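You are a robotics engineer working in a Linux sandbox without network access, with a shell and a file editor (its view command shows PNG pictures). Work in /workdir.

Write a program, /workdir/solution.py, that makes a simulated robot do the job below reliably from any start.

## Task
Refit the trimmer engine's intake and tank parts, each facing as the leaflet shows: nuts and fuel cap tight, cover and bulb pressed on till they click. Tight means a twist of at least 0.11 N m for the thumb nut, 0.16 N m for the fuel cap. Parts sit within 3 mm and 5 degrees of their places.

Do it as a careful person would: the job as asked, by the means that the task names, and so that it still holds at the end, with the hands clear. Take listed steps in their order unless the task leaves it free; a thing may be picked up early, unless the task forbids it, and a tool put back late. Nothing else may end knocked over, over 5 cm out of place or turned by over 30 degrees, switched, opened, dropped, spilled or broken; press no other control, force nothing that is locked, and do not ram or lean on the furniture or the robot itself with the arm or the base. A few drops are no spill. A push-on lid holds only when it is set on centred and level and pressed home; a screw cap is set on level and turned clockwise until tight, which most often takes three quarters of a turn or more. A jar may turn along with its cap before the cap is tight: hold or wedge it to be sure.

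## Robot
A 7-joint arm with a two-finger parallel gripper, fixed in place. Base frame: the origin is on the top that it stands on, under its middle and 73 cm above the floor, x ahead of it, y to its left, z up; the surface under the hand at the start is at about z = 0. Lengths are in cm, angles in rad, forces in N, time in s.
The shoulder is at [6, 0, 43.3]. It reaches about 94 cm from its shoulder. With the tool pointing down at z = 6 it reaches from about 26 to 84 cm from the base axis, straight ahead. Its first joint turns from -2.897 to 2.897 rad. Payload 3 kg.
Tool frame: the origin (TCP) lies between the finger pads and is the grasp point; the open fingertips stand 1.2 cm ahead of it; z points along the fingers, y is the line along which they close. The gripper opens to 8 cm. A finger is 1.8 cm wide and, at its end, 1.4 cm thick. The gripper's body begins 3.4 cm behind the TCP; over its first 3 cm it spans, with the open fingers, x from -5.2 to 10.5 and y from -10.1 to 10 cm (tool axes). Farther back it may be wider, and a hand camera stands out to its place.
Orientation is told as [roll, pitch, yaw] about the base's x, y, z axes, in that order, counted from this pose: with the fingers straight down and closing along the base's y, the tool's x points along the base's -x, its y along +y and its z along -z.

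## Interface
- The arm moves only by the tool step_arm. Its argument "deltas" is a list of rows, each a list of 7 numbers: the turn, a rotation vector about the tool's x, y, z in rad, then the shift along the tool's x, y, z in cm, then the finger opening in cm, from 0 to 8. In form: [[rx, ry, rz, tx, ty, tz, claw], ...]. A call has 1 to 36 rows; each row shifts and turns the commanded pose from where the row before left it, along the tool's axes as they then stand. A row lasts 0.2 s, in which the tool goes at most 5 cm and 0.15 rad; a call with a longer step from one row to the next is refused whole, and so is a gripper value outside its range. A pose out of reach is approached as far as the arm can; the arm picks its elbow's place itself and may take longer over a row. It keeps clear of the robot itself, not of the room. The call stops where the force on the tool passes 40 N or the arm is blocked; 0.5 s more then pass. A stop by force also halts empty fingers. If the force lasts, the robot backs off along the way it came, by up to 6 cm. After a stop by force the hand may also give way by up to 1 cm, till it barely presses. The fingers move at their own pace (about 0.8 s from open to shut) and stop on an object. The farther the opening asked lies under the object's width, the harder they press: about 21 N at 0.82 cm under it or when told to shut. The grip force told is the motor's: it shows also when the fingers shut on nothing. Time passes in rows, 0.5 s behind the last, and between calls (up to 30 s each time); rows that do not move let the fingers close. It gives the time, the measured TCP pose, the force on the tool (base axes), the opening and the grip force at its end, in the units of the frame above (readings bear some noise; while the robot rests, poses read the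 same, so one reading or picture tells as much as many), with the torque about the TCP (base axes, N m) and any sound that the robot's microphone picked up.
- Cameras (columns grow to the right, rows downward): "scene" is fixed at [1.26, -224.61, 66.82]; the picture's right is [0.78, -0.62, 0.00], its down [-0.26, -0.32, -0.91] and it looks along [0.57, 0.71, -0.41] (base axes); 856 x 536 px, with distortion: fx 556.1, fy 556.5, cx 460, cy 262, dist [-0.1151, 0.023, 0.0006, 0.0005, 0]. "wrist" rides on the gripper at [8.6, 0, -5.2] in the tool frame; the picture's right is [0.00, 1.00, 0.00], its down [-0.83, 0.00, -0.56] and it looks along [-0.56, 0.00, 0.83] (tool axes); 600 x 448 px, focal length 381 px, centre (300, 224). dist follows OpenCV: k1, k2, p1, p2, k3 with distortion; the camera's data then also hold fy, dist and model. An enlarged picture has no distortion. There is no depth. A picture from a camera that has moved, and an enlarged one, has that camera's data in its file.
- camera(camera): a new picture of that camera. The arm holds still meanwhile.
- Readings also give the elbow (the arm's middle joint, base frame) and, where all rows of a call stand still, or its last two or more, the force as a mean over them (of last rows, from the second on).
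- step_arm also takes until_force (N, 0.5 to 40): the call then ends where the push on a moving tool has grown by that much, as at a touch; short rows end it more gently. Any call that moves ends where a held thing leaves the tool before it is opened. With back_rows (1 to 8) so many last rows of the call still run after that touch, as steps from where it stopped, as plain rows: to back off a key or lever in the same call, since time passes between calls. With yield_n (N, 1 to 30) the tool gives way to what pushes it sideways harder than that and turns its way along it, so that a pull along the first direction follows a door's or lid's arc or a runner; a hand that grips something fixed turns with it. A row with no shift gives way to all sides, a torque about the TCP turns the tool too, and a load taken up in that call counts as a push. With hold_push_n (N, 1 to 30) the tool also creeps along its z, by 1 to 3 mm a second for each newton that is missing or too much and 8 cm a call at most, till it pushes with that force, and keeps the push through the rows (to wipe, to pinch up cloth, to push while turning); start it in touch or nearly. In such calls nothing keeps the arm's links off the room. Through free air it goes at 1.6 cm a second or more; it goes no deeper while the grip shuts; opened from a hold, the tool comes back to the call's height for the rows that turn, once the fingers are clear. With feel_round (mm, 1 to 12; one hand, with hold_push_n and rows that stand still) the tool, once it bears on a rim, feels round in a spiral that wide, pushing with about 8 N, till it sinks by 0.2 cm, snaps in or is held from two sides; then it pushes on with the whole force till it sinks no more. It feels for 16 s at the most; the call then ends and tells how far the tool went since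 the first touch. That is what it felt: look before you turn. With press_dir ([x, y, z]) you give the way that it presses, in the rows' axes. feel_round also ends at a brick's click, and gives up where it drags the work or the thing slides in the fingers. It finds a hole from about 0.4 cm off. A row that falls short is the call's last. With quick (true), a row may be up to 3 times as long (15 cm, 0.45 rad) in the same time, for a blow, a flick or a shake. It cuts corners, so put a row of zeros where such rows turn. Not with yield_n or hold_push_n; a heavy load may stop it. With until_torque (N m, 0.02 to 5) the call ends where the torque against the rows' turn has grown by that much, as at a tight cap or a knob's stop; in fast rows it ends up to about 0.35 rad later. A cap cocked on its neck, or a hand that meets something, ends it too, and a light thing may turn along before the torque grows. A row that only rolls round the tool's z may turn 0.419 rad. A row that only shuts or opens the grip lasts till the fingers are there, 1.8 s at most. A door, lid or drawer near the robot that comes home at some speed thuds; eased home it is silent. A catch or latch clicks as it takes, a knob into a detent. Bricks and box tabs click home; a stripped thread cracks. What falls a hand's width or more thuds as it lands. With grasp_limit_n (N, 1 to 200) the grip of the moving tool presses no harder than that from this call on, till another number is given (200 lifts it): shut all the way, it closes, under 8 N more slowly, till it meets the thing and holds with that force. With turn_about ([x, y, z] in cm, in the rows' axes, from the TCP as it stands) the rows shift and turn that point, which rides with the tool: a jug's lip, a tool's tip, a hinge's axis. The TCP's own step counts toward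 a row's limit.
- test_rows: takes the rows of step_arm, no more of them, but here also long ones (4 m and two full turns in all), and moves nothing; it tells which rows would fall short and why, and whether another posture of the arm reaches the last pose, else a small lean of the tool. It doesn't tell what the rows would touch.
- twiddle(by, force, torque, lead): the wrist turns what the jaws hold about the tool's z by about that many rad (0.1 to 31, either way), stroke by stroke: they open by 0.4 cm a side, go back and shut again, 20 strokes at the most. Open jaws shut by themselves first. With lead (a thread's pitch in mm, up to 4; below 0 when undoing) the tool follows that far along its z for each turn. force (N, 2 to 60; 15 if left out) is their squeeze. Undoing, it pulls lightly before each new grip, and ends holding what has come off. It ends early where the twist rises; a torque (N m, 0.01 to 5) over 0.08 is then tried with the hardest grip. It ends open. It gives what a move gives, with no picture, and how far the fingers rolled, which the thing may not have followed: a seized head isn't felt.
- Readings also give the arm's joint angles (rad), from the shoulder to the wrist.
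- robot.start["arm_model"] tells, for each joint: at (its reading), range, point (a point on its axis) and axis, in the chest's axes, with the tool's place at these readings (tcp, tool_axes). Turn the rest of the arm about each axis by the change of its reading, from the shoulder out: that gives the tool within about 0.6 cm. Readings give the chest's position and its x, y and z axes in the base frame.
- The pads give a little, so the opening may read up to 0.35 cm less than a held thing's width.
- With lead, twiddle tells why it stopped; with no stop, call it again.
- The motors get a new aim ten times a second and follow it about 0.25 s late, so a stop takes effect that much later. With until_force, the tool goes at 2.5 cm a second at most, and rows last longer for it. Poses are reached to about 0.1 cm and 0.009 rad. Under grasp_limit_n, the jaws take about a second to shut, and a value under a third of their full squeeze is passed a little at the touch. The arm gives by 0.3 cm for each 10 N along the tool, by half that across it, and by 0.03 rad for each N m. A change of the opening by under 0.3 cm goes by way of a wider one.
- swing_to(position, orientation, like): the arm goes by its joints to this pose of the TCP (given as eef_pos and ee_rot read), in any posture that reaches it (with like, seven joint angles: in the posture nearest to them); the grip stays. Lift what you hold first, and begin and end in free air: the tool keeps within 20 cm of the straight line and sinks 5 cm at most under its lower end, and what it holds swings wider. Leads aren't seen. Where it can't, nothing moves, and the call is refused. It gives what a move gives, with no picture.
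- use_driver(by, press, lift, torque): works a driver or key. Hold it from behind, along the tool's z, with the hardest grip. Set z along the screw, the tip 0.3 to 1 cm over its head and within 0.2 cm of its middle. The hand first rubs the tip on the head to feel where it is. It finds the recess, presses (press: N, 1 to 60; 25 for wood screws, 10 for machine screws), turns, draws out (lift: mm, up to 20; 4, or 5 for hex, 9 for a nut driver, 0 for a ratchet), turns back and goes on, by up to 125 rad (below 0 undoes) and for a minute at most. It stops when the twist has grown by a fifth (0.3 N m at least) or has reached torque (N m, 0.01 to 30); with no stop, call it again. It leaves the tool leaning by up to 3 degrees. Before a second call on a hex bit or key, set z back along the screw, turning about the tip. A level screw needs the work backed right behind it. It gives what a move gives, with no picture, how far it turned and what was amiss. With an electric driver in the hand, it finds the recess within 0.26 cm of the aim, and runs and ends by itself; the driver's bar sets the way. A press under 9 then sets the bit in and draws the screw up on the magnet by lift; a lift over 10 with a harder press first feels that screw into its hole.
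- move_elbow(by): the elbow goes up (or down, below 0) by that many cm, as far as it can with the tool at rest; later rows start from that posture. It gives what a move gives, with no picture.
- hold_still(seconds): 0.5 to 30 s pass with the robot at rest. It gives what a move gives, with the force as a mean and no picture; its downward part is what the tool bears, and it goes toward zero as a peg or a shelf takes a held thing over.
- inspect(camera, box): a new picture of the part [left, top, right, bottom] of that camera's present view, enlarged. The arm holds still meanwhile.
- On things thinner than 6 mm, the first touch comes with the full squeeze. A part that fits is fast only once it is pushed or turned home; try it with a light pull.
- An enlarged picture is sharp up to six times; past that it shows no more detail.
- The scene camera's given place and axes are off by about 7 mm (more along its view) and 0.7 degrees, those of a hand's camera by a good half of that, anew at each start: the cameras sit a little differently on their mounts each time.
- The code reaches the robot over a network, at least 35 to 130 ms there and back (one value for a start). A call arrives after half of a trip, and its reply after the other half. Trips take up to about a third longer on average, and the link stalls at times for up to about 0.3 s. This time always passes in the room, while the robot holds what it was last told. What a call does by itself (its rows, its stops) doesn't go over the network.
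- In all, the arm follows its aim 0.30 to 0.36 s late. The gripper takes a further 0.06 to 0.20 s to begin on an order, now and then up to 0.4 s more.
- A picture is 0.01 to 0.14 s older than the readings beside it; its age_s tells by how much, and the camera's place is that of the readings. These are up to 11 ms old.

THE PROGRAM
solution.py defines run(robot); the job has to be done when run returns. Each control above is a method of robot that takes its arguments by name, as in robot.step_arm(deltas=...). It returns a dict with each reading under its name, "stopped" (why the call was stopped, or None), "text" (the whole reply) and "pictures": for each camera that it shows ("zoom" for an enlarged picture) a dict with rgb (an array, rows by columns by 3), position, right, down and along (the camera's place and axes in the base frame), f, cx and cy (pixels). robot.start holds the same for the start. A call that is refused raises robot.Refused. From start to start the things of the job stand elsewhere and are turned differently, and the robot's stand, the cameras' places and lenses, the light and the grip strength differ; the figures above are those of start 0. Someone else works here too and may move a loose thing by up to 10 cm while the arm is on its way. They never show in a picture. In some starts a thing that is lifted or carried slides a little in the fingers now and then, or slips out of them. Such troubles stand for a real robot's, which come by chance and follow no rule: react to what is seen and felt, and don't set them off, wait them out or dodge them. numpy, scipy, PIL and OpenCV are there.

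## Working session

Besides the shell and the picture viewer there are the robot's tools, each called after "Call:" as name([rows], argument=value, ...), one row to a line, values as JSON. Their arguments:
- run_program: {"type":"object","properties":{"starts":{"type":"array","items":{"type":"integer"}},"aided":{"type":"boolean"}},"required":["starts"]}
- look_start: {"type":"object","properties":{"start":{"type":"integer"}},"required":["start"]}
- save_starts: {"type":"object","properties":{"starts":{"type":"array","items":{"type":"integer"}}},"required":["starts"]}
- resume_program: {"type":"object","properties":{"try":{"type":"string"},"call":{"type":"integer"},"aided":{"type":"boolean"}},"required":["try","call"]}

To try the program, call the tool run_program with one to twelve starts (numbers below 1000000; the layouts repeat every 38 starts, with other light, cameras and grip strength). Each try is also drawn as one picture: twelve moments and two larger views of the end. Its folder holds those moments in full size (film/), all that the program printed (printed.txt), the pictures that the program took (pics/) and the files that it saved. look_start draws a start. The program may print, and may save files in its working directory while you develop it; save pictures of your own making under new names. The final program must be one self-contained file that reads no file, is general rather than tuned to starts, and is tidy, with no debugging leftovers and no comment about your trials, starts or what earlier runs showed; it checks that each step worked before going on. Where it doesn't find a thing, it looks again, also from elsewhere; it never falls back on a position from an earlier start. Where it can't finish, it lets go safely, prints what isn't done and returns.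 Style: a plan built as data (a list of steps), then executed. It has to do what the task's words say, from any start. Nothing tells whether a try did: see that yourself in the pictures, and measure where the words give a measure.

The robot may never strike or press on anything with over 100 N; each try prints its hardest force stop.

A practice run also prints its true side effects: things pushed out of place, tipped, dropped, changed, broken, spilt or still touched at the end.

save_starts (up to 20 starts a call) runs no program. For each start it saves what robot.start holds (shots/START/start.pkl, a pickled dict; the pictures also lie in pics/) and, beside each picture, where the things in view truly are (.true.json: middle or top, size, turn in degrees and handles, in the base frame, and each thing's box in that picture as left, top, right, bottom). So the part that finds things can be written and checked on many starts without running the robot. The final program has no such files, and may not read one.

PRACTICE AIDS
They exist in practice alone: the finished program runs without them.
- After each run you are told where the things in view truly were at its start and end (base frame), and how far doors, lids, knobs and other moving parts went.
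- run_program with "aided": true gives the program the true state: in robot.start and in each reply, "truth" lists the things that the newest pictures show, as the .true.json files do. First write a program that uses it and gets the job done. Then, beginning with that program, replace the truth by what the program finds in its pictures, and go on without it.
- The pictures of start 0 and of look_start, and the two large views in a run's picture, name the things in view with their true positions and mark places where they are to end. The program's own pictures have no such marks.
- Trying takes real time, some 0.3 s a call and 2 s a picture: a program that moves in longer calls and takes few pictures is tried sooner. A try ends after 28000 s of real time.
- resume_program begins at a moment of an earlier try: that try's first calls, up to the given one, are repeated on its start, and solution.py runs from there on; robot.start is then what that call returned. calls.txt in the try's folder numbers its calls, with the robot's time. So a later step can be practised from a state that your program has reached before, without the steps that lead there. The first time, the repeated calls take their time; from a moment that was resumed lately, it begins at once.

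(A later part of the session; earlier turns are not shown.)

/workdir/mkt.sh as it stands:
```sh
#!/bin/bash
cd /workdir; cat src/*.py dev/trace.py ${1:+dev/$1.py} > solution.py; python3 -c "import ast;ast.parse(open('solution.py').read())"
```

```bash
cd /workdir && cat src/h_job.py
```

```text
# ---------------------------------------------------------------- the job

ATTEMPTS = 5
LEANS = (0.0, 0.1, -0.1, 0.2, -0.2, 0.3, -0.3, 0.4, -0.4, 0.5, -0.5, 0.6, -0.6)
PROBES = [np.zeros(3), np.zeros(3), *ring(0.12, 0, count=6), *ring(0.24, 0, count=12)]
LOOKOUTS = ((-24, -7), (24, -7), (-14, -20), (14, -20), (-14, 5), (14, 5), (0, -7), (36, -7))


def strain(tool):
    """How awkward a pose is for the arm."""
    if not comfortable(tool):
        return np.inf
    return 0.02 * (roll_of(tool) + 0.5) ** 2 + 0.2 * max(stretch(tool) - STRETCHED + 1, 0)


def room(tool, gap, points):
    """How far the hand stays from these points."""
    local = apply(inverse(tool), points)
    return min(piece.distance(local) for piece in hand(gap))


def crowding(tool, gap, points):
    return float(np.interp(room(tool, gap, points), (-1, 0.1, 1), (12, 0.3, 0)))


def fit_level(view, part, frame, reach, plumb=0.02):
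    """Fit a level part that lies within so many cm of a pose; gives the pose and its support."""
    turn = bool(part.period) * min(reach / part.radius, 0.25)
    frame = sweep(view, part.shape, frame, (reach, reach, 0, 0, 0, turn))
    frame = refine([view], part.shape, frame, (0.3, 0.3, plumb, 0, 0, turn / 2))
    return frame, support(view, part.shape, frame)


def likeliest(view, part, fitted, expected, level, plumb):
    """Slide a fitted pose along the line of sight, which one picture tells poorly, to where it surprises least.

    `level` and `plumb` tell how far the part may be from where it is expected, sideways and in height.
    """
    here, there = (apply(frame, part.height / 2 * UP) for frame in (fitted, expected))
    sight = here - view.camera[:3, 3]
    shifts = np.linspace(-1.5, 1.5, 601)[:, None] * sight / np.linalg.norm(sight)
    misses = here + shifts - there
    surprise = (3 * np.log1p((misses[:, :2] ** 2).sum(1) / (3 * level ** 2)) + (misses[:, 2] / plumb) ** 2 +
                (shifts ** 2).sum(1) * (part.radius / 0.04) ** 2 / (sight @ sight))
    return shifted(fitted, shifts[surprise.argmin()])


class Job:
    def __init__(self, robot):
        self.arm = Arm(robot)
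        self.eyes = Eyes(robot, self.arm)
        self.engine = None
        self.box = None         # the engine's frame as the tightened air box gives it
        self.loose = {}         # step: pose in which its part was last seen lying
        self.done = []
        self.held = None        # pose of the held part in the tool's frame

    @property
    def cruise(self):
        """A height of the tool at which a held part clears the finished engine."""
        return self.engine[2, 3] + 12.5

    def seat(self, step):
        return (self.box if step.in_box else self.engine) @ pose(step.seat)

    # ------------------------------------------------------------ looking round

    def look_down(self, point, distance, height):
        """A wide picture of a spot on the bench, or None if the arm cannot get over it."""
        for lean in (0.5, 0.4, 0.3, 0.15, 0.0, 0.7):
            tool = self.eyes.aimed(point, distance, heading(point), lean)
            if comfortable(tool) and self.arm.reaches(route(self.arm.aim, tool, height)):
                self.arm.travel(tool, height)
                return self.eyes.wide()
        return None

    def find_engine(self):
        for reach, angle in product((50, 35), (0, 0.7, -0.7, 1.3, -1.3)):
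            view = self.look_down(apply(upright(SHOULDER * (1, 1, 0), angle), (reach, 0, 0)), 55, 40)
            for score, frame in sightings(view, ENGINE, BOARD_TOP - BOARD, 2) if view else []:
                if score > 0.2:
                    self.engine, fit = fit_level(self.eyes.study(ENGINE.shape, frame, 2), ENGINE, frame, 1.5)
                    if fit > 0.2 and self.measure_engine():
                        return
        raise Trouble("the engine is not to be seen")

    def measure_engine(self):
        """Look at the engine from all round, to place it and to true up the camera."""
        arm, eyes, views = self.arm, self.eyes, []
        middle, facing = apply(self.engine, (0, -7, 0)), heading(self.engine[:3, 3])
        for turn, lean, distance in ((-1.2, 0.55, 30), (-1.2, 0, 26), (0.3, 0, 26), (1.1, 0.55, 30),
                                     (1.9, -0.15, 26), (3.0, 0, 26)):
            arm.travel(eyes.aimed(middle, distance, facing + turn, lean), self.cruise)
            views += [eyes.study(INTAKE, self.engine, 1.8), eyes.study(TANK, self.engine, 1.8)]
        eyes.lens.compare(eyes.pairs)
        apparent = []
        for view, shape in zip(views, cycle((INTAKE, TANK))):
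            pivot = pose(skeleton(shape, np.eye(4)).mean(0) * (1, 1, 0))
            frame = sweep(view, shape, self.engine, (2, 2, 0, 0, 0, 0.03), self.engine @ pivot, 0.15)
            apparent.append(refine([view], shape, frame, (0.5, 0.5, 0.7, 0.01, 0.01, 0.03), frame @ pivot))
        self.engine = calibrate(views, eyes.lens, ENGINE.shape, self.engine, (1, 0.5, 0.2, 0.1, 0.05), apparent)
        if np.median([support(view, ENGINE.shape, self.engine) for view in views]) < 0.45:
            eyes.lens.mount = np.eye(4)
            return False
        for shape, place, turns in ((INTAKE, (0, 0, 10), (3.0, 1.9, 0.3)), (TANK, (0, -14.3, 6), (1.9, 0.3))):
            for turn in turns:
                arm.travel(tool_pose(apply(self.engine, place), facing + turn), self.engine[2, 3] + 10)
                views.append(eyes.study(shape, self.engine))
        eyes.lens.compare(eyes.pairs)
        self.engine = calibrate(views, eyes.lens, ENGINE.shape, self.engine, (0.1, 0.06, 0.06, 0.04, 0.04, 0.03, 0.03))
        return True

    def measure_box(self):
        frame, views = self.engine @ pose(BOX_SEAT * UP), []
        for turn in (HALF, HALF / 2, -HALF / 2, 0):
            tool = tool_pose(frame[:3, 3] + 6 * UP, yaw_of(frame) + turn)
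            if comfortable(tool):
                self.arm.travel(tool, tool[2, 3])
                views.append(self.eyes.study(AIR_BOX.shape, frame))
        frame = refine(views, AIR_BOX.shape, frame, (0.15, 0.15, 0.03, 0, 0, 0.05))
        self.box = frame @ pose(-BOX_SEAT * UP)

    def survey(self):
        """Find the parts that are still to be fitted, looking from one place after another."""
        self.loose = {}
        for spot in LOOKOUTS:
            missing = [step for step in PLAN if step not in self.done and step not in self.loose]
            if not missing:
                return
            view = self.look_down(apply(self.engine, (*spot, BOARD)), 42, self.cruise)
            for step in missing if view else []:
                self.spot(step, view)

    def spot(self, step, view):
        part, found = step.part, []
        for rest in part.rests:
            for score, frame in sightings(view, part, self.engine[2, 3] + BOARD + rest, 4):
                if score > 0.25 and self.vacant(frame) and view.shows(skeleton(part.shape, frame)).all():
                    frame, fit = fit_level(self.eyes.study(part.shape, frame, 1.5), part, frame, 0.9)
                    if fit > 0.5:
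                        found.append((fit, frame))
                        break
        if found:
            self.loose[step] = max(found, key=lambda one: one[0])[1]

    def vacant(self, frame):
        """Whether no known thing stands at this place."""
        local = apply(inverse(self.engine), frame[None, :3, 3])
        return (ENGINE_BULK[0].distance(local * (1, 1, 0) + BOARD * UP) > 0.01 and
                all(np.linalg.norm(frame[:2, 3] - other[:2, 3]) > 0.8 * step.part.radius + 0.7
                    for step, other in self.loose.items()))

    # ------------------------------------------------------------ taking a part

    def obstacles(self, step):
        things = [(ENGINE_BULK, self.engine)] + [(other.part.shape, self.seat(other)) for other in self.done]
        things += [(other.part.shape, frame) for other, frame in self.loose.items() if other is not step]
        return np.vstack([skeleton(shape, frame) for shape, frame in things])

    def best_seat(self, step, held):
        """Of the turns in which the part fits its seat, the one that suits the hand best, after its cost."""
        points, choices = self.obstacles(step), []
        for turn in np.arange(0, WHOLE - 0.01, step.part.period or np.pi / 12):
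            seat = self.seat(step) @ upright((0, 0, 0), turn)
            tool = seat @ inverse(held)
            choices.append((strain(tool) + (0 if step.part.period else crowding(tool, step.part.width, points)), seat))
        return min(choices, key=lambda choice: choice[0])

    def best_grasp(self, step, frame):
        """The tool's pose, in the lying part's frame, in which to take it."""
        part, points, choices = step.part, self.obstacles(step), []
        for turn, lean in product(np.arange(0, WHOLE - 0.01, HALF if part.period else np.pi / 12), LEANS):
            grasp = tool_pose(UP * (part.tips + 1.2 * np.cos(lean) + 0.9 * abs(np.sin(lean))), part.across + turn, lean)
            grasp = shifted(grasp, -grasp[:3, 2] * (0.6, 0.6, 0))
            tool = frame @ grasp
            cost = 2 * abs(lean) + max(strain(tool), strain(shifted(tool, 2.5 * UP)))
            if np.isfinite(cost):
                cost += crowding(tool, part.width + 1.6, points)
                cost += self.best_seat(step, inverse(grasp))[0] if part.period else 0
                choices.append((cost, grasp))
        for cost, grasp in sorted(choices, key=lambda choice: choice[0])[:40]:
            over = shifted(frame @ grasp, 2.5 * UP)
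            if cost < 4 and self.arm.reaches(route(self.arm.aim, over, self.cruise) + [frame @ grasp]):
                return grasp
        raise Trouble("there is no way to get hold of it")

    def take(self, step):
        arm, part = self.arm, step.part
        if step not in self.loose:
            self.survey()
        if step not in self.loose:
            raise Trouble("it is not to be seen")
        frame = self.loose[step]
        grasp = self.best_grasp(step, frame)
        clear = part.height - part.tips + 0.5
        arm.opening = part.width + 1.6
        arm.travel(shifted(frame @ grasp, (clear + 3) * UP), self.cruise)
        frame = self.look_again(step)
        arm.creep(eased(shifted(frame @ grasp, clear * UP)))
        frame = self.look_again(step)
        arm.creep(frame @ grasp)
        arm.grip(0)
        if not self.holds(part):
            raise Trouble(f"the fingers closed to {arm.gap:.1f} cm")
        self.held = inverse(arm.tool) @ frame
        self.held[1, 3] = 0
        self.look_in_hand(part, lifted=False)
        arm.go(shifted(arm.aim, 2.2 * UP), pace=0.6)

    def holds(self, part):
        return self.arm.opening == 0 and abs(self.arm.gap - part.width + 0.08) < 0.3

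    def look_again(self, step):
        part, frame = step.part, self.loose[step]
        view = self.eyes.study(part.shape, frame, 1.3)
        fitted, fit = fit_level(view, part, frame, 0.8, 0.1)
        if fit < 0.45:
            raise Trouble("it is no longer where it was seen")
        self.loose[step] = likeliest(view, part, fitted, frame, 0.06, 0.03)
        return self.loose[step]

    def look_in_hand(self, part, lifted=True):
        """Measure how the part sits between the fingers, where it may have slid."""
        view = self.eyes.study(part.shape, self.arm.tool @ self.held)
        tool = view.tool
        before = tool @ self.held
        kept = refine([view], part.shape, before, (0.1, 0.03, 0.1, 0.003, 0.002, 0.005), tool)
        slid = sweep(view, part.shape, before, (1.0, 0, 1.0, 0, 0.3, 0), tool)
        slid = refine([view], part.shape, slid, (0.3, 0.03, 0.3, 0.005, 0.1, 0.005), tool)
        fits = [support(view, part.shape, frame) for frame in (kept, slid)]
        if max(fits) < 0.35 or not self.holds(part):
            raise Trouble("it does not sit between the fingers as it should")
        fitted = slid if fits[1] > fits[0] + 0.1 else kept
        self.held = inverse(tool) @ likeliest(view, part, fitted, before, 0.06, 0.1 if lifted else 0.03)

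    # ------------------------------------------------------------ fitting it

    def height(self, step):
        """Of the held part over its seat."""
        return (self.arm.tool @ self.held)[2, 3] - self.seat(step)[2, 3]

    def set_on(self, step):
        """Carry the part over and lower it lightly, trying a little aside wherever it catches."""
        arm = self.arm
        seat = self.best_seat(step, self.held)[1]

        def over(height, aside=0.0):
            return seat @ pose(height * UP + aside) @ inverse(self.held)

        arm.travel(over(step.entry + 2.0), self.cruise)
        start, clicks = step.entry + 0.3, arm.clicks
        for aside in PROBES:
            self.look_in_hand(step.part)
            lowest = -0.2 if step.press else step.perch - 0.3
            if np.isclose(step.entry + step.seat[2], STUD_TIP):
                lowest = max(lowest, self.engine[2, 3] + STUD_TIP - 3.6 - over(0)[2, 3])
            arm.creep(over(start, aside))
            if not arm.push(over(max(start - 0.8, lowest), aside), 0.06, rest=0, until_force=5, yield_n=6):
                arm.push(over(lowest, aside), 0.12, until_force=5, yield_n=3)
            if self.height(step) < max(lowest + 0.2, step.perch + (0.25 if step.perch else 0.7)):
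                return
            if step.press and arm.clicks > clicks:
                return
            start = self.height(step) + 0.3
            arm.push(over(start, aside), 0.15, yield_n=3)
        raise Trouble("it does not go on")

    def press_home(self, step, clicks):
        arm = self.arm
        for turn in (0, 0.015, -0.03):
            if arm.clicks > clicks:
                break
            arm.push(arm.aim @ upright((0, 0, 0), turn), 0.1)
            arm.send(arm.still(4), hold_push_n=step.press, feel_round=3, press_dir=(-arm.aim[2, :3]).tolist())
        arm.push(shifted(arm.aim, -0.8 * UP), 0.06, until_force=step.press / 2)
        if arm.clicks == clicks and self.height(step) > 0.15:
            raise Trouble("it did not click")

    def screw_home(self, step):
        """Turn stroke by stroke until the twist rises, then on in small steps until it is ample."""
        arm, part = self.arm, step.part
        place = self.seat(step)[:3, 3] + (step.perch + part.tips + 1.2) * UP
        first, count = self.stroke(step, place)
        arm.grip(part.width + 1)
        arm.creep(shifted(arm.aim, (part.height - part.tips + 0.3) * UP))
        arm.go(tool_pose((*place[:2], arm.place[2]), first))
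        arm.creep(tool_pose(place, first))
        depths = np.minimum(np.arange(0, 2 * step.perch + step.lead, 0.2 * step.lead / WHOLE), step.perch).round(2)
        for done in range(0, len(depths) - count, count):
            arm.grip(0)
            if not self.holds(part):
                raise Trouble("it is not on its thread")
            sinks = np.diff(depths[done:done + count + 1]).tolist()
            if arm.send([[0, 0, 0.2, 0, 0, sink, 0] for sink in sinks], until_torque=step.twist):
                arm.grip(part.width + 1)
                arm.go(tool_pose(arm.place, first - 0.8))
                arm.grip(0)
                if self.tighten(step):
                    return
            arm.grip(part.width + 1)
            arm.go(tool_pose((*place[:2], arm.place[2]), first))
        raise Trouble("it does not get tight")

    def stroke(self, step, place):
        """The yaw at which the longest free stroke begins, and its length in rows of 0.2 rad."""
        points = self.obstacles(step)
        yaws = heading(place) + ROLL_MIDDLE + np.arange(2.4, -2.41, -0.2)
        free = [room(tool_pose(place, yaw), step.part.width + 1, points) > 0.15 for yaw in yaws]
        lengths = [(free[first:] + [False]).index(False) for first in range(len(free))]
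        if max(lengths) < 8:
            raise Trouble("there is no room to turn it")
        return yaws[np.argmax(lengths)], max(lengths) - 1

    def tighten(self, step):
        twists = []
        while len(twists) < 24:
            self.arm.send([[0, 0, 0.025, 0, 0, 0, 0]] * 2)
            twists.append(self.arm.reply["ft_torque"][2])
            if twists[-1] > 3 * step.twist or sum(twists[-3:]) / 3 > 1.6 * step.twist:
                return True
        return np.mean(twists[-6:]) > step.twist

    def let_go(self, step):
        arm = self.arm
        arm.grip(step.part.width + 1.2)
        self.held = None
        top = self.seat(step)[2, 3] + max(step.entry, step.part.height)
        arm.go(shifted(arm.aim, (top + 3.5 - arm.place[2]) * UP), pace=0.8)

    def seated(self, step):
        part, seat = step.part, self.seat(step)
        self.arm.grip(8)
        view = self.eyes.study(part.shape, seat, 1.3)
        frame = refine([view], part.shape, seat, (0.1, 0.1, 0.2, 0.02, 0.02, 0.03))
        error = offset(seat, frame)
        return (support(view, part.shape, frame) > 0.35 and
                np.linalg.norm(error[:3]) < 0.3 and np.linalg.norm(error[3:]) < 0.08)

    def fit(self, step):
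        if step.in_box and self.box is None:
            self.measure_box()
        self.take(step)
        clicks = self.arm.clicks
        self.set_on(step)
        if step.press:
            self.press_home(step, clicks)
        if step.twist:
            self.screw_home(step)
        self.let_go(step)
        if not self.seated(step):
            raise Trouble("it does not sit in its place")

    def rest(self):
        place = apply(self.engine, (0, -7, 14))
        self.arm.travel(tool_pose(place, heading(place) + 0.3), self.cruise)
        self.arm.straighten()

    def free_hand(self, step):
        """Put a held part back where it lay and draw the open hand clear."""
        arm = self.arm
        if self.held is not None and self.holds(step.part):
            arm.push(shifted(arm.aim, max(self.cruise - arm.place[2], 0) * UP), 0.3, yield_n=3)
            tool = self.loose[step] @ inverse(self.held)
            arm.travel(shifted(tool, 2.5 * UP), self.cruise)
            arm.push(shifted(tool, -0.3 * UP), 0.12, until_force=4)
        self.held = None
        arm.grip(max(arm.gap, step.part.width) + 1)
        self.rest()
        arm.grip(8)

    def carry_out(self, step):
        for attempt in range(ATTEMPTS):
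            try:
                self.fit(step)
                break
            except Trouble as trouble:
                print(f"{step.part.name}: {trouble}")
                self.free_hand(step)
                self.loose = {}
        else:
            raise Trouble(f"the {step.part.name} could not be fitted")
        self.done.append(step)
        del self.loose[step]
        self.rest()


def run(robot):
    job = Job(robot)
    try:
        job.find_engine()
        for step in PLAN:
            job.carry_out(step)
        print("All parts are fitted.")
    except (Trouble, robot.Refused) as trouble:
        print(f"Stopped: {trouble}. Not done:", ", ".join(step.part.name for step in PLAN if step not in job.done))
```

```bash
cd /workdir && ./mkt.sh && cat dev/trace.py && cat dev/sv.py dev/lib.py dev/ed.py dev/drops.py lg.sh sum.sh && ls dev runs | head -150 && df -h . | tail -1
```

```text
import pickle, sys as _sys, time as _time
np.set_printoptions(suppress=True,precision=3,linewidth=170)
LOG=open('log.txt','w')
def log(*a): print(*a,file=LOG,flush=True)
SKIP=('time','eef_pos','ee_rot','force','ft_torque','finger_gap','gripper_force','joint angles','elbow','chest','joints allow','mean force')
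_note=Arm.note
def note(self,r):
    log('    .',r['time'],r['eef_pos'],r['ee_rot'],'F',r.get('mean force',r['force']),'T',r['ft_torque'],'g',r['finger_gap'],r['gripper_force'],'q',np.round(r['joint angles'],2).tolist(),[l for l in r['text'].split('\n') if not l.startswith(SKIP)] or '')
    return _note(self,r)
Arm.note=note
REC=[]; PICS=[]; JOB=[]; _view=Eyes.view
def t_view(self,p):
    v=_view(self,p); v.number=len(PICS); PICS.append(dict(p,rgb=cv2.imencode('.png',p['rgb'][...,:3])[1],gap=v.gap,tool=self.arm.tool)); return v
Eyes.view=t_view
ALL={id(p.shape):p for p in [s.part for s in PLAN]+[ENGINE]}
_support=support
def support(view,shape,frame,*a,**k):
    s=_support(view,shape,frame,*a,**k); f=_sys._getframe(1)
    while not 'self' in f.f_locals and f.f_back: f=f.f_back
    tag=f.f_code.co_name; name=ALL[id(shape)].name if id(shape) in ALL else '?'
    if tag!='measure_engine': log('SEE',tag,name,'pic',view.number,round(s,2),frame[:3,3],'yaw',round(np.degrees(yaw_of(frame)),1),'tilt',round(np.degrees(tilt_of(frame)),1))
    REC.append((tag,name,view.number,s,frame)); return s
def wrap_method(name):
    old=getattr(Job,name)
    def new(self,*a,**k):
        what=a[0].part.name if a and isinstance(a[0],Step) else ''
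        if name=='fit': log('STEP',what)
        h=self.held
        try: r=old(self,*a,**k)
        except Trouble as t:
            if not getattr(t,'seen',0):
                t.seen=1; log('TROUBLE',name,what,t)
            raise
        extra=''
        if name=='look_in_hand' and h is not None: extra=offset(np.eye(4),self.held@inverse(h))
        if name=='measure_engine': extra=(self.engine[:3,3],round(np.degrees(yaw_of(self.engine)),2),offset(np.eye(4),self.eyes.lens.mount))
        if name=='measure_box': extra=offset(self.engine,self.box)
        log('DID',name,what,r if np.isscalar(r) or isinstance(r,tuple) else '',extra); return r
    setattr(Job,name,new)
for _n in 'measure_engine measure_box survey take look_in_hand height set_on press_home screw_home stroke tighten let_go seated fit free_hand carry_out recover right_up search'.split():
    if hasattr(Job,_n): wrap_method(_n)
_init=Job.__init__
def t_init(self,robot): JOB.append(self); _init(self,robot)
Job.__init__=t_init
_run=run
def run(robot):
    try: _run(robot)
    finally:
        job=JOB[0]; log('CPU',_time.process_time()); pickle.dump((REC,PICS,job.eyes.lens.__dict__,job.engine,job.box),open('rec.pkl','wb'))
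from lib import *
E0=upright((46.15,20.3,11),np.pi/4)
TRUE={GASKET:[(38.01,-14.99,3.0)],SPACER:[(37.47,0.01,1.2)],CARBURETTOR:[(28.96,-7.78,1.2)],CHOKE:[(43.19,-9.84,3.0)],AIR_BOX:[(25.45,4.25,1.2)],FILTER:[(68.92,30.76,1.2)],NUT:[(73.17,20.17,1.2),(77.4,24.4,1.2)],COVER:[(61.49,38.88,1.2)],STRAINER:[(83.4,30.43,1.2)],CAP:[(77.82,38.23,1.2)],BULB:[(71.07,44.94,1.2)],ENGINE:[(46.15,20.3,11)]}
def mkview(p,lens):
    return View(dict(p,rgb=cv2.imdecode(p['rgb'],1)),lens,p['gap'])
def load_sv(f):
    P=pickle.load(open(f,'rb')); lens=Lens(); vs=[mkview(p,lens) for p in P]; lens.compare([(p['tool'],v.told) for p,v in zip(P,vs)]); return vs
SV={f.split('/')[-2]:f for f in sorted(glob.glob('/workdir/runs/*/sv.pkl'))}
def load(run):
    REC,PICS,L,engine,*rest=pickle.load(open(f'/workdir/runs/{run}/rec.pkl','rb')); lens=Lens(); lens.__dict__.update(L)
    class R: pass
    r=R(); r.rec,r.pics,r.lens,r.engine=REC,PICS,lens,engine; r.view=lambda n:mkview(PICS[n],lens); return r
PARTS={p.name:p for p in TRUE}
def sheet(ims,cols=3):
    ims=ims+[0*ims[0]]*(-len(ims)%cols)
    cv2.imwrite('/workdir/pics/m.png',np.vstack([np.hstack(ims[i:i+cols]) for i in range(0,len(ims),cols)])[...,::-1])
import glob,json,pickle,sys,os,time
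sys.path.insert(0,'/workdir/dev')
from mont import mont
exec(''.join(open(f).read() for f in sorted(glob.glob('/workdir/src/*.py'))))
np.set_printoptions(suppress=True,precision=3,linewidth=170)
def overlay(view,*pairs,gamma=.7,tag=''):
    im=(255*(view.rgb/255)**gamma).astype(np.uint8)
    for (shape,frame),c in zip(pairs,[(255,0,255),(0,255,255),(0,255,0)]*20):
        for u in view.pixels(view.outline(shape,frame)[0]): cv2.circle(im,tuple((u*16).astype(int)),11,c,-1,cv2.LINE_AA,4)
    cv2.putText(im,tag,(4,16),0,.55,(255,255,0),1,cv2.LINE_AA)
    return im
def sub(p,a,b):
    p='/workdir/src/'+p; s=open(p).read(); assert s.count(a)==1,(p,a,s.count(a)); open(p,'w').write(s.replace(a,b))
def between(p,a,b,new):
    p='/workdir/src/'+p; s=open(p).read(); assert s.count(a)==1,(p,a,s.count(a)); i=s.index(a); j=s.index(b,i+1) if b else len(s); open(p,'w').write(s[:i]+new+s[j:])
J='h_job.py'
def _run(robot):
    job=Job(robot); job.find_engine(); job.box=job.engine; arm,eyes=job.arm,job.eyes
    rng=np.random.default_rng(int(abs(robot.start['eef_pos'][0]*1000)))
    def tour():
        vs=[job.look_down(apply(job.engine,(*spot,BOARD)),42,job.cruise) for spot in LOOKOUTS]; return [v and v.number for v in vs]
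    OUT=[]; job.survey(); before=tour()
    for k in rng.permutation(12)[:9]:
        step=PLAN[k]; part=step.part
        try:
            job.rest(); job.take(step)
            way=route(arm.aim,job.best_seat(step,job.held)[1]@pose(UP*(step.entry+2))@inverse(job.held),job.cruise)
            rows=arm.rows(way,3.5); n=int(rng.integers(len(rows)//3,len(rows)))
            arm.send(rows[:n]+arm.still(1)); at=arm.tool@job.held; arm.grip(8); job.held=None; job.rest()
        except Trouble as t:
            job.free_hand(step); job.survey(); before=tour(); continue
        del job.loose[step]
        after=tour(); T=[]
        for spot in ((0,-7),(24,-7),(-24,-7),(-14,-20),(14,5)):
            job.look_down(apply(job.engine,(*spot,BOARD)),42,job.cruise)
            T=[t for t in robot.camera(camera='wrist')['truth'] if t['name']==part.name and not any(np.linalg.norm(np.array(t['centre'][:2])-c)<.4 for c in [f[:2,3] for f in job.loose.values()]+[o['truth']['centre'][:2] for o in OUT if o['truth'] and o['truth']['name']==part.name])]
            if T: break
        close=[]
        if T:
            c=np.array(T[0]['centre'])+rng.normal(0,.4,3)
            for turn,lean in ((0,.6),(-1.2,.15),(0.1,.15),(1.6,.15),(3,.15)):
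                tool=eyes.aimed(c,34,heading(c)+turn,lean)
                if comfortable(tool) and arm.reaches(route(arm.aim,tool,job.cruise)):
                    arm.travel(tool,job.cruise); close.append(eyes.close(c[None],part.radius+2).number)
        log('DROP',part.name,n,len(rows),at[:3,3],T)
        OUT.append(dict(k=k,before=before,after=after,truth=T[0] if T else None,close=close,loose={PLAN.index(s):f for s,f in job.loose.items()})); before=after
        pickle.dump(OUT,open('drops.pkl','wb'))
#!/bin/bash
# compact log
R=${2:-$(ls -d /workdir/runs/* | tail -1)}
sed -E 's/ q \[[^]]*\]//; s/; the commanded pose[^"'"'"']*(.s line, as far along as the tool got)?//; s/the force on the tool changed by as much as was asked/FORCE/; s/, /,/g' $R/log.txt | cut -c1-${1:-260}
#!/bin/bash
# per-step in-hand supports and heights
grep -E "STEP|DID height|SEE look_in_hand|SEE seated" $1/log.txt | uniq | awk '/STEP/{printf "\n%s %s:",$2,$3} /SEE look/{for(i=1;i<=NF;i++) if($i=="pic") printf " %s",$(i+2)} /SEE seated/{for(i=1;i<=NF;i++) if($i=="pic") printf " S=%s",$(i+2)} /DID height/{printf " h=%.2f",$NF}'; echo
dev:
aided.py
ba0.py
base0.py
bias8.pkl
cal1.py
cal2.py
col.py
d_view_old.py
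dims.py
dims2.py
dims3.py
dims4.py
drops.py
ed.py
exp1.py
exp10.py
exp11.py
exp12.py
exp2.py
exp3.py
exp4.py
exp5.py
exp6.py
exp7.py
exp8.py
exp9.py
exp_common.py
fitdim.py
geo.py
lib.py
mont.py
show.py
sv.py
t1.py
t2.py
t3.py
t4.py
t5.py
t6.py
t7.py
t8.py
t9.py
trace.py
x8.npy
x8b.npy
x8c.npy

runs:
002_start1
004_start2
005_start2
006_start8
007_start8
008_start8
009_start8
010_start8
011_start8
012_start6
013_start6
014_start6
015_start6
016_start6
017_start6
018_start6
019_start6
020_start6
021_start1
022_start1
023_start1
024_start0
024_start10
024_start11
024_start12
024_start13
024_start14
024_start15
024_start3
024_start4
024_start5
024_start7
024_start9
025_start0
025_start3
025_start4
025_start5
026_start10
026_start11
026_start12
026_start13
026_start14
026_start15
026_start16
026_start3
026_start7
026_start9
027_start10
027_start11
027_start15
027_start3
027_start4
027_start5
/dev/vda        252G  4.0G   78G   5% /
```

Call:
run_program(starts=[17,18,19,20,21,22,23,24,25,26,27,28])

```text
start 17: the program ran to its end; ended at 957 s after 493 calls; force stops 0; side effects: none; picture: runs/028_start17/film.png
truly, at the start (base frame, cm): intake gasket middle [38.0, -15.0, 3.1], turned 45.0 degrees; spacer block middle [37.5, 0.0, 2.0], turned 45.0 degrees; carburettor middle [29.2, -8.0, 2.6], turned 45.0 degrees; choke plate middle [44.2, -8.8, 3.8], turned 45.0 degrees; air box middle [25.5, 4.2, 1.9], turned 45.0 degrees; air filter middle [68.9, 30.8, 2.2], turned 45.0 degrees; fuel strainer middle [83.4, 30.4, 2.5], turned 45.0 degrees; thumb nut middle [73.2, 20.2, 2.1], turned 45.0 degrees; thumb nut middle [77.4, 24.4, 2.1], turned 45.0 degrees; filter cover middle [61.5, 38.9, 2.6], turned 45.0 degrees; fuel cap middle [77.8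, 38.2, 2.7], turned 45.0 degrees; primer bulb middle [71.1, 44.9, 2.6], turned 45.0 degrees; leaflet middle [30.5, 37.5, 13.3], turned 45.0 degrees; trimmer engine middle [50.4, 16.8, 9.5], turned 45.0 degrees; brown work board middle [50.9, 15.6, 1.5], turned 45.0 degrees
truly, at the end (base frame, cm): spacer block middle [46.2, 20.3, 12.0], turned 45.0 degrees; carburettor middle [46.3, 20.1, 14.1], turned 45.0 degrees; air box middle [46.1, 20.4, 16.7], turned 45.0 degrees; filter cover middle [46.1, 20.4, 18.3], turned 45.0 degrees; fuel cap middle [54.3, 8.2, 11.1], turned 49.0 degrees; primer bulb middle [58.8, 12.7, 11.4], turned 59.0 degrees; trimmer engine middle [50.4, 16.8, 9.5], turned 45.0 degrees; brown work board middle [50.9, 15.6, 1.5], turned 45.0 degrees; leaflet middle [30.5, 37.5, 13.3], turned 45.0 degrees
truly, parts that move: white mailer left front ear turns from 90 (shut) to 0 (open) degrees: -0 at the start, -0 to -0 on the way, -0 at the end; white mailer front wall turns from 90 (shut) to 0 (open) degrees: 0 at the start, 0 to 0 on the way, 0 at the end
All parts are fitted.

start 18: the program ran to its end; ended at 951 s after 486 calls; force stops 0; side effects: none; picture: runs/028_start18/film.png
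truly, at the start (base frame, cm): intake gasket middle [38.0, -15.0, 3.1], turned 45.0 degrees; spacer block middle [37.5, 0.0, 2.0], turned 45.0 degrees; carburettor middle [29.2, -7.9, 2.6], turned 45.0 degrees; choke plate middle [44.2, -8.8, 3.8], turned 45.0 degrees; air box middle [25.5, 4.2, 1.9], turned 45.0 degrees; air filter middle [68.9, 30.8, 2.2], turned 45.0 degrees; fuel strainer middle [83.4, 30.4, 2.5], turned 45.0 degrees; thumb nut middle [73.2, 20.2, 2.1], turned 45.0 degrees; thumb nut middle [77.4, 24.4, 2.1], turned 45.0 degrees; filter cover middle [61.5, 38.9, 2.6], turned 45.0 degrees; fuel cap middle [77.8, 38.2, 2.7], turned 45.0 degrees; primer bulb middle [71.1, 44.9, 2.6], turned 45.0 degrees; leaflet middle [24.1, 41.5, 13.3], turned 24.0 degrees; trimmer engine middle [50.4, 16.8, 9.5], turned 45.0 degrees
truly, at the end (base frame, cm): intake gasket middle [46.1, 20.3, 11.1], turned 46.0 degrees; spacer block middle [46.1, 20.3, 12.0], turned 45.0 degrees; carburettor middle [46.4, 20.2, 14.1], turned 44.0 degrees; air box middle [46.1, 20.3, 16.7], turned 44.0 degrees; filter cover middle [46.1, 20.3, 18.3], turned 44.0 degrees; fuel cap middle [54.2, 8.2, 11.1], turned 63.0 degrees; primer bulb middle [58.8, 12.7, 11.4], turned 60.0 degrees; trimmer engine middle [50.3, 16.8, 9.5], turned 45.0 degrees; brown work board middle [50.9, 15.6, 1.5], turned 45.0 degrees; leaflet middle [24.1, 41.5, 13.3], turned 24.0 degrees
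truly, parts that move: white mailer left front ear turns from 90 (shut) to 0 (open) degrees: -0 at the start, -0 to -0 on the way, -0 at the end; white mailer front wall turns from 90 (shut) to 0 (open) degrees: 0 at the start, 0 to 0 on the way, 0 at the end
All parts are fitted.

start 19: the program ran to its end; ended at 1059 s after 561 calls; force stops 0; side effects: none; picture: runs/028_start19/film.png
truly, at the start (base frame, cm): intake gasket middle [38.0, -15.0, 3.1], turned 45.0 degrees; spacer block middle [37.5, 0.0, 2.0], turned 45.0 degrees; carburettor middle [29.2, -7.9, 2.6], turned 45.0 degrees; choke plate middle [44.2, -8.8, 3.8], turned 45.0 degrees; air box middle [25.5, 4.2, 1.9], turned 45.0 degrees; air filter middle [68.9, 30.8, 2.2], turned 45.0 degrees; fuel strainer middle [83.4, 30.4, 2.5], turned 45.0 degrees; thumb nut middle [73.2, 20.2, 2.1], turned 45.0 degrees; thumb nut middle [77.4, 24.4, 2.1], turned 45.0 degrees; filter cover middle [61.5, 38.9, 2.6], turned 45.0 degrees; fuel cap middle [77.8, 38.2, 2.7], turned 45.0 degrees; trimmer engine middle [50.4, 16.8, 9.5], turned 45.0 degrees; brown work board middle [50.9, 15.6, 1.5], turned 45.0 degrees
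truly, at the end (base frame, cm): intake gasket middle [46.2, 20.3, 11.1], turned 45.0 degrees; spacer block middle [46.2, 20.3, 12.0], turned 44.0 degrees; carburettor middle [46.3, 20.2, 14.1], turned 44.0 degrees; air box middle [46.1, 20.4, 16.7], turned 44.0 degrees; filter cover middle [46.1, 20.4, 18.3], turned 44.0 degrees; fuel cap middle [54.2, 8.2, 11.1], turned 62.0 degrees; primer bulb middle [58.8, 12.7, 11.4], turned 45.0 degrees; trimmer engine middle [50.3, 16.8, 9.5], turned 45.0 degrees; brown work board middle [50.9, 15.6, 1.5], turned 45.0 degrees; leaflet middle [35.4, 45.4, 13.3], turned 40.0 degrees
truly, parts that move: white mailer left front ear turns from 90 (shut) to 0 (open) degrees: -0 at the start, -0 to -0 on the way, -0 at the end; white mailer front wall turns from 90 (shut) to 0 (open) degrees: 0 at the start, 0 to 0 on the way, 0 at the end
All parts are fitted.

start 20: the program ran to its end; ended at 277 s after 357 calls; force stops 0; side effects: none; picture: runs/028_start20/film.png
truly, at the start (base frame, cm): intake gasket middle [38.0, -15.0, 3.1], turned 45.0 degrees; spacer block middle [37.5, 0.0, 2.0], turned 45.0 degrees; carburettor middle [29.2, -7.9, 2.6], turned 45.0 degrees; choke plate middle [44.2, -8.8, 3.8], turned 45.0 degrees; air box middle [25.5, 4.2, 1.9], turned 45.0 degrees; air filter middle [68.9, 30.8, 2.2], turned 45.0 degrees; fuel strainer middle [83.4, 30.4, 2.5], turned 45.0 degrees; thumb nut middle [73.2, 20.2, 2.1], turned 45.0 degrees; thumb nut middle [77.4, 24.4, 2.1], turned 45.0 degrees; filter cover middle [61.5, 38.9, 2.6], turned 45.0 degrees; fuel cap middle [77.8, 38.2, 2.7], turned 45.0 degrees; primer bulb middle [71.1, 44.9, 2.6], turned 45.0 degrees; trimmer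 engine middle [50.4, 16.8, 9.5], turned 45.0 degrees; brown work board middle [50.9, 15.6, 1.5], turned 45.0 degrees; leaflet middle [26.4, 32.3, 13.3], turned 51.0 degrees
truly, at the end (base frame, cm): intake gasket middle [41.1, -13.5, 2.4], turned 44.0 degrees; spacer block middle [37.5, 0.0, 2.0], turned 45.0 degrees; carburettor middle [29.2, -7.9, 2.6], turned 45.0 degrees; choke plate middle [44.2, -8.8, 3.8], turned 45.0 degrees; air box middle [25.5, 4.2, 1.9], turned 45.0 degrees; air filter middle [68.9, 30.8, 2.2], turned 45.0 degrees; fuel strainer middle [83.4, 30.4, 2.5], turned 45.0 degrees; thumb nut middle [73.2, 20.2, 2.1], turned 45.0 degrees; thumb nut middle [77.4, 24.4, 2.1], turned 45.0 degrees; filter cover middle [61.5, 38.9, 2.6], turned 45.0 degrees; fuel cap middle [77.8, 38.2, 2.7], turned 45.0 degrees; primer bulb middle [71.1, 44.9, 2.6], turned 45.0 degrees; trimmer engine middle [50.4, 16.8, 9.5], turned 45.0 degrees; brown work board middle [50.9, 15.6, 1.5], turned 45.0 degrees; leaflet middle [26.4, 32.3, 13.3], turned 51.0 degrees
intake gasket: a move was cut short (stopped in row 12: the held thing left the tool; the commanded pose is now the measured one)
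intake gasket: it is not to be seen
intake gasket: it is not to be seen
intake gasket: it is not to be seen
intake gasket: it is not to be seen
Stopped: the intake gasket could not be fitted. Not done: intake gasket, spacer block, carburettor, choke plate, air box, thumb nut, thumb nut, air filter, filter cover, fuel strainer, primer bulb, fuel cap

start 21: the program ran to its end; ended at 931 s after 478 calls; force stops 0; side effects: none; picture: runs/028_start21/film.png
truly, at the start (base frame, cm): intake gasket middle [38.0, -15.0, 3.1], turned 45.0 degrees; spacer block middle [37.5, 0.0, 2.0], turned 45.0 degrees; carburettor middle [29.2, -7.9, 2.6], turned 45.0 degrees; choke plate middle [44.2, -8.8, 3.8], turned 45.0 degrees; air box middle [25.5, 4.2, 1.9], turned 45.0 degrees; air filter middle [68.9, 30.8, 2.2], turned 45.0 degrees; fuel strainer middle [83.4, 30.4, 2.5], turned 45.0 degrees; thumb nut middle [73.2, 20.2, 2.1], turned 45.0 degrees; thumb nut middle [77.4, 24.4, 2.1], turned 45.0 degrees; filter cover middle [61.5, 38.9, 2.6], turned 45.0 degrees; fuel cap middle [77.8, 38.2, 2.7], turned 45.0 degrees; primer bulb middle [71.1, 44.9, 2.6], turned 45.0 degrees; leaflet middle [29.5, 37.8, 13.3], turned 50.0 degrees
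truly, at the end (base frame, cm): spacer block middle [46.2, 20.2, 12.0], turned 45.0 degrees; carburettor middle [46.3, 20.1, 14.1], turned 45.0 degrees; air box middle [46.1, 20.4, 16.7], turned 45.0 degrees; filter cover middle [46.1, 20.4, 18.3], turned 45.0 degrees; fuel cap middle [54.3, 8.2, 11.1], turned 64.0 degrees; primer bulb middle [58.8, 12.7, 11.4], turned 45.0 degrees; trimmer engine middle [50.4, 16.8, 9.5], turned 45.0 degrees; brown work board middle [50.9, 15.6, 1.5], turned 45.0 degrees; leaflet middle [29.5, 37.8, 13.3], turned 50.0 degrees
truly, parts that move: white mailer front wall turns from 90 (shut) to 0 (open) degrees: 0 at the start, 0 to 0 on the way, 0 at the end
All parts are fitted.

start 22: the program ran to its end; ended at 264 s after 261 calls; force stops 0; side effects: none; picture: runs/028_start22/film.png
truly, at the start (base frame, cm): intake gasket middle [38.0, -15.0, 3.1], turned 45.0 degrees; spacer block middle [37.5, 0.0, 2.0], turned 45.0 degrees; carburettor middle [29.2, -8.0, 2.6], turned 45.0 degrees; choke plate middle [44.2, -8.8, 3.8], turned 45.0 degrees; air box middle [25.5, 4.2, 1.9], turned 45.0 degrees; air filter middle [68.9, 30.8, 2.2], turned 45.0 degrees; fuel strainer middle [83.4, 30.4, 2.5], turned 45.0 degrees; thumb nut middle [73.2, 20.2, 2.1], turned 45.0 degrees; thumb nut middle [77.4, 24.4, 2.1], turned 45.0 degrees; filter cover middle [61.5, 38.9, 2.6], turned 45.0 degrees; fuel cap middle [77.8, 38.2, 2.7], turned 45.0 degrees; primer bulb middle [71.1, 44.9, 2.6], turned 45.0 degrees; leaflet middle [33.4, 42.6, 13.3], turned 42.0 degrees; trimmer engine middle [50.4, 16.8, 9.5], turned 45.0 degrees; brown work board middle [50.9, 15.6, 1.5], turned 45.0 degrees
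truly, at the end (base frame, cm): intake gasket middle [46.2, 20.3, 11.1], turned 44.0 degrees; spacer block middle [42.6, 4.3, 2.8], turned 45.0 degrees; carburettor middle [29.2, -8.0, 2.6], turned 45.0 degrees; choke plate middle [44.2, -8.8, 3.8], turned 45.0 degrees; air box middle [25.5, 4.2, 1.9], turned 45.0 degrees; air filter middle [68.9, 30.8, 2.2], turned 45.0 degrees; fuel strainer middle [83.4, 30.4, 2.5], turned 45.0 degrees; thumb nut middle [73.2, 20.2, 2.1], turned 45.0 degrees; thumb nut middle [77.4, 24.4, 2.1], turned 45.0 degrees; filter cover middle [61.5, 38.9, 2.6], turned 45.0 degrees; fuel cap middle [77.8, 38.2, 2.7], turned 45.0 degrees; primer bulb middle [71.1, 44.9, 2.6], turned 45.0 degrees; trimmer engine middle [50.4, 16.8, 9.5], turned 45.0 degrees; brown work board middle [50.9, 15.6, 1.5], turned 45.0 degrees; leaflet middle [33.4, 42.6, 13.3], turned 42.0 degrees
spacer block: a move was cut short (stopped in row 15: the held thing left the tool; the commanded pose is now the measured one)
spacer block: it is no longer where it was seen
spacer block: it is no longer where it was seen
spacer block: it is no longer where it was seen
spacer block: it is no longer where it was seen
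Stopped: the spacer block could not be fitted. Not done: spacer block, carburettor, choke plate, air box, thumb nut, thumb nut, air filter, filter cover, fuel strainer, primer bulb, fuel cap

start 23: the program ran to its end; ended at 1025 s after 518 calls; force stops 0; side effects: none; picture: runs/028_start23/film.png
truly, at the start (base frame, cm): intake gasket middle [38.0, -15.0, 3.1], turned 45.0 degrees; spacer block middle [37.5, 0.0, 2.0], turned 45.0 degrees; carburettor middle [29.2, -7.9, 2.6], turned 45.0 degrees; choke plate middle [44.2, -8.8, 3.8], turned 45.0 degrees; air box middle [25.5, 4.2, 1.9], turned 45.0 degrees; air filter middle [68.9, 30.8, 2.2], turned 45.0 degrees; fuel strainer middle [83.4, 30.4, 2.5], turned 45.0 degrees; filter cover middle [61.5, 38.9, 2.6], turned 45.0 degrees; fuel cap middle [77.8, 38.2, 2.7], turned 45.0 degrees; primer bulb middle [71.1, 44.9, 2.6], turned 45.0 degrees
truly, at the end (base frame, cm): intake gasket middle [46.1, 20.3, 11.1], turned 45.0 degrees; spacer block middle [46.1, 20.2, 12.0], turned 45.0 degrees; carburettor middle [46.4, 20.1, 14.1], turned 45.0 degrees; air box middle [46.1, 20.3, 16.7], turned 45.0 degrees; filter cover middle [46.1, 20.3, 18.2], turned 45.0 degrees; fuel cap middle [54.3, 8.2, 11.1], turned 63.0 degrees; primer bulb middle [58.8, 12.7, 11.4], turned 45.0 degrees; trimmer engine middle [50.4, 16.8, 9.5], turned 45.0 degrees; brown work board middle [50.9, 15.6, 1.5], turned 45.0 degrees; leaflet middle [28.9, 40.8, 13.3], turned 54.0 degrees
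truly, parts that move: white mailer left front ear turns from 90 (shut) to 0 (open) degrees: -0 at the start, -0 to -0 on the way, -0 at the end; white mailer front wall turns from 90 (shut) to 0 (open) degrees: 0 at the start, 0 to 0 on the way, 0 at the end
carburettor: it is no longer where it was seen
All parts are fitted.

start 24: the program ran to its end; ended at 1294 s after 902 calls; force stops 0; side effects: none; picture: runs/028_start24/film.png
truly, at the start (base frame, cm): intake gasket middle [38.0, -15.0, 3.1], turned 45.0 degrees; spacer block middle [37.5, 0.0, 2.0], turned 45.0 degrees; carburettor middle [29.2, -7.9, 2.6], turned 45.0 degrees; choke plate middle [44.2, -8.8, 3.8], turned 45.0 degrees; air box middle [25.5, 4.2, 1.9], turned 45.0 degrees; air filter middle [68.9, 30.8, 2.2], turned 45.0 degrees; fuel strainer middle [83.4, 30.4, 2.5], turned 45.0 degrees; thumb nut middle [73.2, 20.2, 2.1], turned 45.0 degrees; thumb nut middle [77.4, 24.4, 2.1], turned 45.0 degrees; filter cover middle [61.5, 38.9, 2.6], turned 45.0 degrees; fuel cap middle [77.8, 38.2, 2.7], turned 45.0 degrees; primer bulb middle [71.1, 44.9, 2.6], turned 45.0 degrees; trimmer engine middle [50.4, 16.8, 9.5], turned 45.0 degrees; brown work board middle [50.9, 15.6, 1.5], turned 45.0 degrees
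truly, at the end (base frame, cm): intake gasket middle [46.2, 20.3, 11.1], turned 44.0 degrees; spacer block middle [46.1, 20.3, 12.0], turned 44.0 degrees; carburettor middle [46.3, 20.1, 14.1], turned 44.0 degrees; choke plate middle [47.2, 21.2, 16.3], turned 43.0 degrees; air box middle [46.2, 20.3, 16.7], turned 43.0 degrees; air filter middle [68.9, 30.8, 2.2], turned 45.0 degrees; fuel strainer middle [83.4, 30.4, 2.5], turned 45.0 degrees; thumb nut middle [44.8, 18.9, 17.7], turned 84.0 degrees; thumb nut middle [47.6, 21.7, 17.7], turned 107.0 degrees; filter cover middle [61.5, 38.9, 2.6], turned 45.0 degrees; fuel cap middle [77.8, 38.2, 2.7], turned 45.0 degrees; primer bulb middle [71.1, 44.9, 2.6], turned 45.0 degrees; trimmer engine middle [50.4, 16.8, 9.5], turned 45.0 degrees; brown work board middle [50.9, 15.6, 1.5], turned 45.0 degrees; leaflet middle [26.8, 32.4, 13.3], turned 51.0 degrees
truly, parts that move: white mailer left front ear turns from 90 (shut) to 0 (open) degrees: -0 at the start, -0 to -0 on the way, -0 at the end; white mailer front wall turns from 90 (shut) to 0 (open) degrees: 0 at the start, 0 to 0 on the way, 0 at the end
thumb nut: it does not get tight
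thumb nut: it is not to be seen
thumb nut: it is not to be seen
thumb nut: it is not to be seen
thumb nut: it is not to be seen
Stopped: the thumb nut could not be fitted. Not done: thumb nut, air filter, filter cover, fuel strainer, primer bulb, fuel cap

start 25: the program ran to its end; ended at 1003 s after 490 calls; force stops 0; side effects: none; picture: runs/028_start25/film.png
truly, at the start (base frame, cm): intake gasket middle [38.0, -15.0, 3.1], turned 45.0 degrees; spacer block middle [37.5, 0.0, 2.0], turned 45.0 degrees; carburettor middle [29.2, -7.9, 2.6], turned 45.0 degrees; choke plate middle [44.2, -8.8, 3.8], turned 45.0 degrees; air box middle [25.5, 4.2, 1.9], turned 45.0 degrees; air filter middle [68.9, 30.8, 2.2], turned 45.0 degrees; fuel strainer middle [83.4, 30.4, 2.5], turned 45.0 degrees; thumb nut middle [73.2, 20.2, 2.1], turned 45.0 degrees; thumb nut middle [77.4, 24.4, 2.1], turned 45.0 degrees; filter cover middle [61.5, 38.9, 2.6], turned 45.0 degrees; fuel cap middle [77.8, 38.2, 2.7], turned 45.0 degrees; primer bulb middle [71.1, 44.9, 2.6], turned 45.0 degrees; trimmer engine middle [50.4, 16.8, 9.5], turned 45.0 degrees; brown work board middle [50.9, 15.6, 1.5], turned 45.0 degrees; leaflet middle [31.9, 41.9, 13.3], turned 39.0 degrees
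truly, at the end (base frame, cm): spacer block middle [46.1, 20.2, 12.0], turned 45.0 degrees; carburettor middle [46.3, 20.1, 14.1], turned 45.0 degrees; air box middle [46.2, 20.4, 16.7], turned 45.0 degrees; filter cover middle [46.2, 20.4, 18.3], turned 45.0 degrees; fuel cap middle [54.3, 8.2, 11.1], turned 64.0 degrees; primer bulb middle [58.8, 12.7, 11.4], turned 48.0 degrees; trimmer engine middle [50.4, 16.8, 9.5], turned 45.0 degrees; brown work board middle [50.9, 15.6, 1.5], turned 45.0 degrees; leaflet middle [31.9, 41.9, 13.3], turned 39.0 degrees
All parts are fitted.

start 26: the program ran to its end; ended at 1083 s after 559 calls; force stops 0; side effects: none; picture: runs/028_start26/film.png
truly, at the start (base frame, cm): intake gasket middle [38.0, -15.0, 3.1], turned 45.0 degrees; spacer block middle [37.5, 0.0, 2.0], turned 45.0 degrees; carburettor middle [29.2, -7.9, 2.6], turned 45.0 degrees; choke plate middle [44.2, -8.8, 3.8], turned 45.0 degrees; air box middle [25.5, 4.2, 1.9], turned 45.0 degrees; air filter middle [68.9, 30.8, 2.2], turned 45.0 degrees; fuel strainer middle [83.4, 30.4, 2.5], turned 45.0 degrees; thumb nut middle [73.2, 20.2, 2.1], turned 45.0 degrees; thumb nut middle [77.4, 24.4, 2.1], turned 45.0 degrees; filter cover middle [61.5, 38.9, 2.6], turned 45.0 degrees; fuel cap middle [77.8, 38.2, 2.7], turned 45.0 degrees; trimmer engine middle [50.4, 16.8, 9.5], turned 45.0 degrees; brown work board middle [50.9, 15.6, 1.5], turned 45.0 degrees
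truly, at the end (base frame, cm): intake gasket middle [46.2, 20.2, 11.1], turned 45.0 degrees; spacer block middle [46.2, 20.3, 12.0], turned 45.0 degrees; carburettor middle [46.3, 20.1, 14.1], turned 45.0 degrees; air box middle [46.1, 20.3, 16.7], turned 45.0 degrees; filter cover middle [46.1, 20.3, 18.3], turned 45.0 degrees; fuel cap middle [54.3, 8.2, 11.1], turned 62.0 degrees; primer bulb middle [58.8, 12.7, 11.4], turned 75.0 degrees; trimmer engine middle [50.4, 16.8, 9.5], turned 45.0 degrees; brown work board middle [50.9, 15.6, 1.5], turned 45.0 degrees; leaflet middle [30.9, 41.0, 13.3], turned 52.0 degrees
truly, parts that move: white mailer left front ear turns from 90 (shut) to 0 (open) degrees: -0 at the start, -0 to -0 on the way, -0 at the end; white mailer front wall turns from 90 (shut) to 0 (open) degrees: 0 at the start, 0 to 0 on the way, 0 at the end
spacer block: a move was cut short (stopped in row 12: the held thing left the tool; the commanded pose is now the measured one)
All parts are fitted.

start 27: the program ran to its end; ended at 1079 s after 577 calls; force stops 0; side effects: none; picture: runs/028_start27/film.png
truly, at the start (base frame, cm): intake gasket middle [38.0, -15.0, 3.1], turned 45.0 degrees; spacer block middle [37.5, 0.0, 2.0], turned 45.0 degrees; carburettor middle [29.2, -7.9, 2.6], turned 45.0 degrees; choke plate middle [44.2, -8.8, 3.8], turned 45.0 degrees; air box middle [25.5, 4.2, 1.9], turned 45.0 degrees; air filter middle [68.9, 30.8, 2.2], turned 45.0 degrees; fuel strainer middle [83.4, 30.4, 2.5], turned 45.0 degrees; thumb nut middle [73.2, 20.2, 2.1], turned 45.0 degrees; thumb nut middle [77.4, 24.4, 2.1], turned 45.0 degrees; filter cover middle [61.5, 38.9, 2.6], turned 45.0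 degrees; fuel cap middle [77.8, 38.2, 2.7], turned 45.0 degrees; primer bulb middle [71.1, 44.9, 2.6], turned 45.0 degrees; trimmer engine middle [50.4, 16.8, 9.5], turned 45.0 degrees; brown work board middle [50.9, 15.6, 1.5], turned 45.0 degrees; leaflet middle [30.5, 38.9, 13.3], turned 43.0 degrees
truly, at the end (base frame, cm): spacer block middle [46.1, 20.3, 12.0], turned 45.0 degrees; carburettor middle [46.4, 20.1, 14.1], turned 45.0 degrees; air box middle [46.1, 20.3, 16.7], turned 44.0 degrees; filter cover middle [46.1, 20.3, 18.3], turned 44.0 degrees; fuel cap middle [54.2, 8.2, 11.1], turned 49.0 degrees; primer bulb middle [58.8, 12.7, 11.4], turned 60.0 degrees; trimmer engine middle [50.3, 16.8, 9.5], turned 45.0 degrees; brown work board middle [50.9, 15.6, 1.5], turned 45.0 degrees; leaflet middle [30.5, 38.9, 13.3], turned 43.0 degrees
All parts are fitted.

start 28: the program ran to its end; ended at 972 s after 487 calls; force stops 0; side effects: none; picture: runs/028_start28/film.png
truly, at the start (base frame, cm): intake gasket middle [38.0, -15.0, 3.1], turned 45.0 degrees; spacer block middle [37.5, 0.0, 2.0], turned 45.0 degrees; carburettor middle [29.2, -7.9, 2.6], turned 45.0 degrees; choke plate middle [44.2, -8.8, 3.8], turned 45.0 degrees; air box middle [25.5, 4.2, 1.9], turned 45.0 degrees; air filter middle [68.9, 30.8, 2.2], turned 45.0 degrees; fuel strainer middle [83.4, 30.4, 2.5], turned 45.0 degrees; thumb nut middle [73.2, 20.2, 2.1], turned 45.0 degrees; thumb nut middle [77.4, 24.4, 2.1], turned 45.0 degrees; filter cover middle [61.5, 38.9, 2.6], turned 45.0 degrees; fuel cap middle [77.8, 38.2, 2.7], turned 45.0 degrees; primer bulb middle [71.1, 44.9, 2.6], turned 45.0 degrees; trimmer engine middle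 [50.4, 16.8, 9.5], turned 45.0 degrees; brown work board middle [50.9, 15.6, 1.5], turned 45.0 degrees; leaflet middle [35.2, 44.5, 13.3], turned 50.0 degrees
truly, at the end (base frame, cm): intake gasket middle [46.1, 20.3, 11.1], turned 46.0 degrees; spacer block middle [46.1, 20.3, 12.0], turned 44.0 degrees; carburettor middle [46.3, 20.2, 14.1], turned 44.0 degrees; air box middle [46.1, 20.3, 16.7], turned 44.0 degrees; filter cover middle [46.1, 20.3, 18.3], turned 44.0 degrees; fuel cap middle [54.2, 8.2, 11.1], turned 47.0 degrees; primer bulb middle [58.7, 12.7, 11.4], turned 74.0 degrees; trimmer engine middle [50.3, 16.8, 9.5], turned 45.0 degrees; brown work board middle [50.9, 15.6, 1.5], turned 45.0 degrees; leaflet middle [35.2, 44.5, 13.3], turned 50.0 degrees
truly, parts that move: white mailer left front ear turns from 90 (shut) to 0 (open) degrees: -0 at the start, -0 to -0 on the way, -0 at the end; white mailer front wall turns from 90 (shut) to 0 (open) degrees: 0 at the start, 0 to 0 on the way, 0 at the end
All parts are fitted.
```

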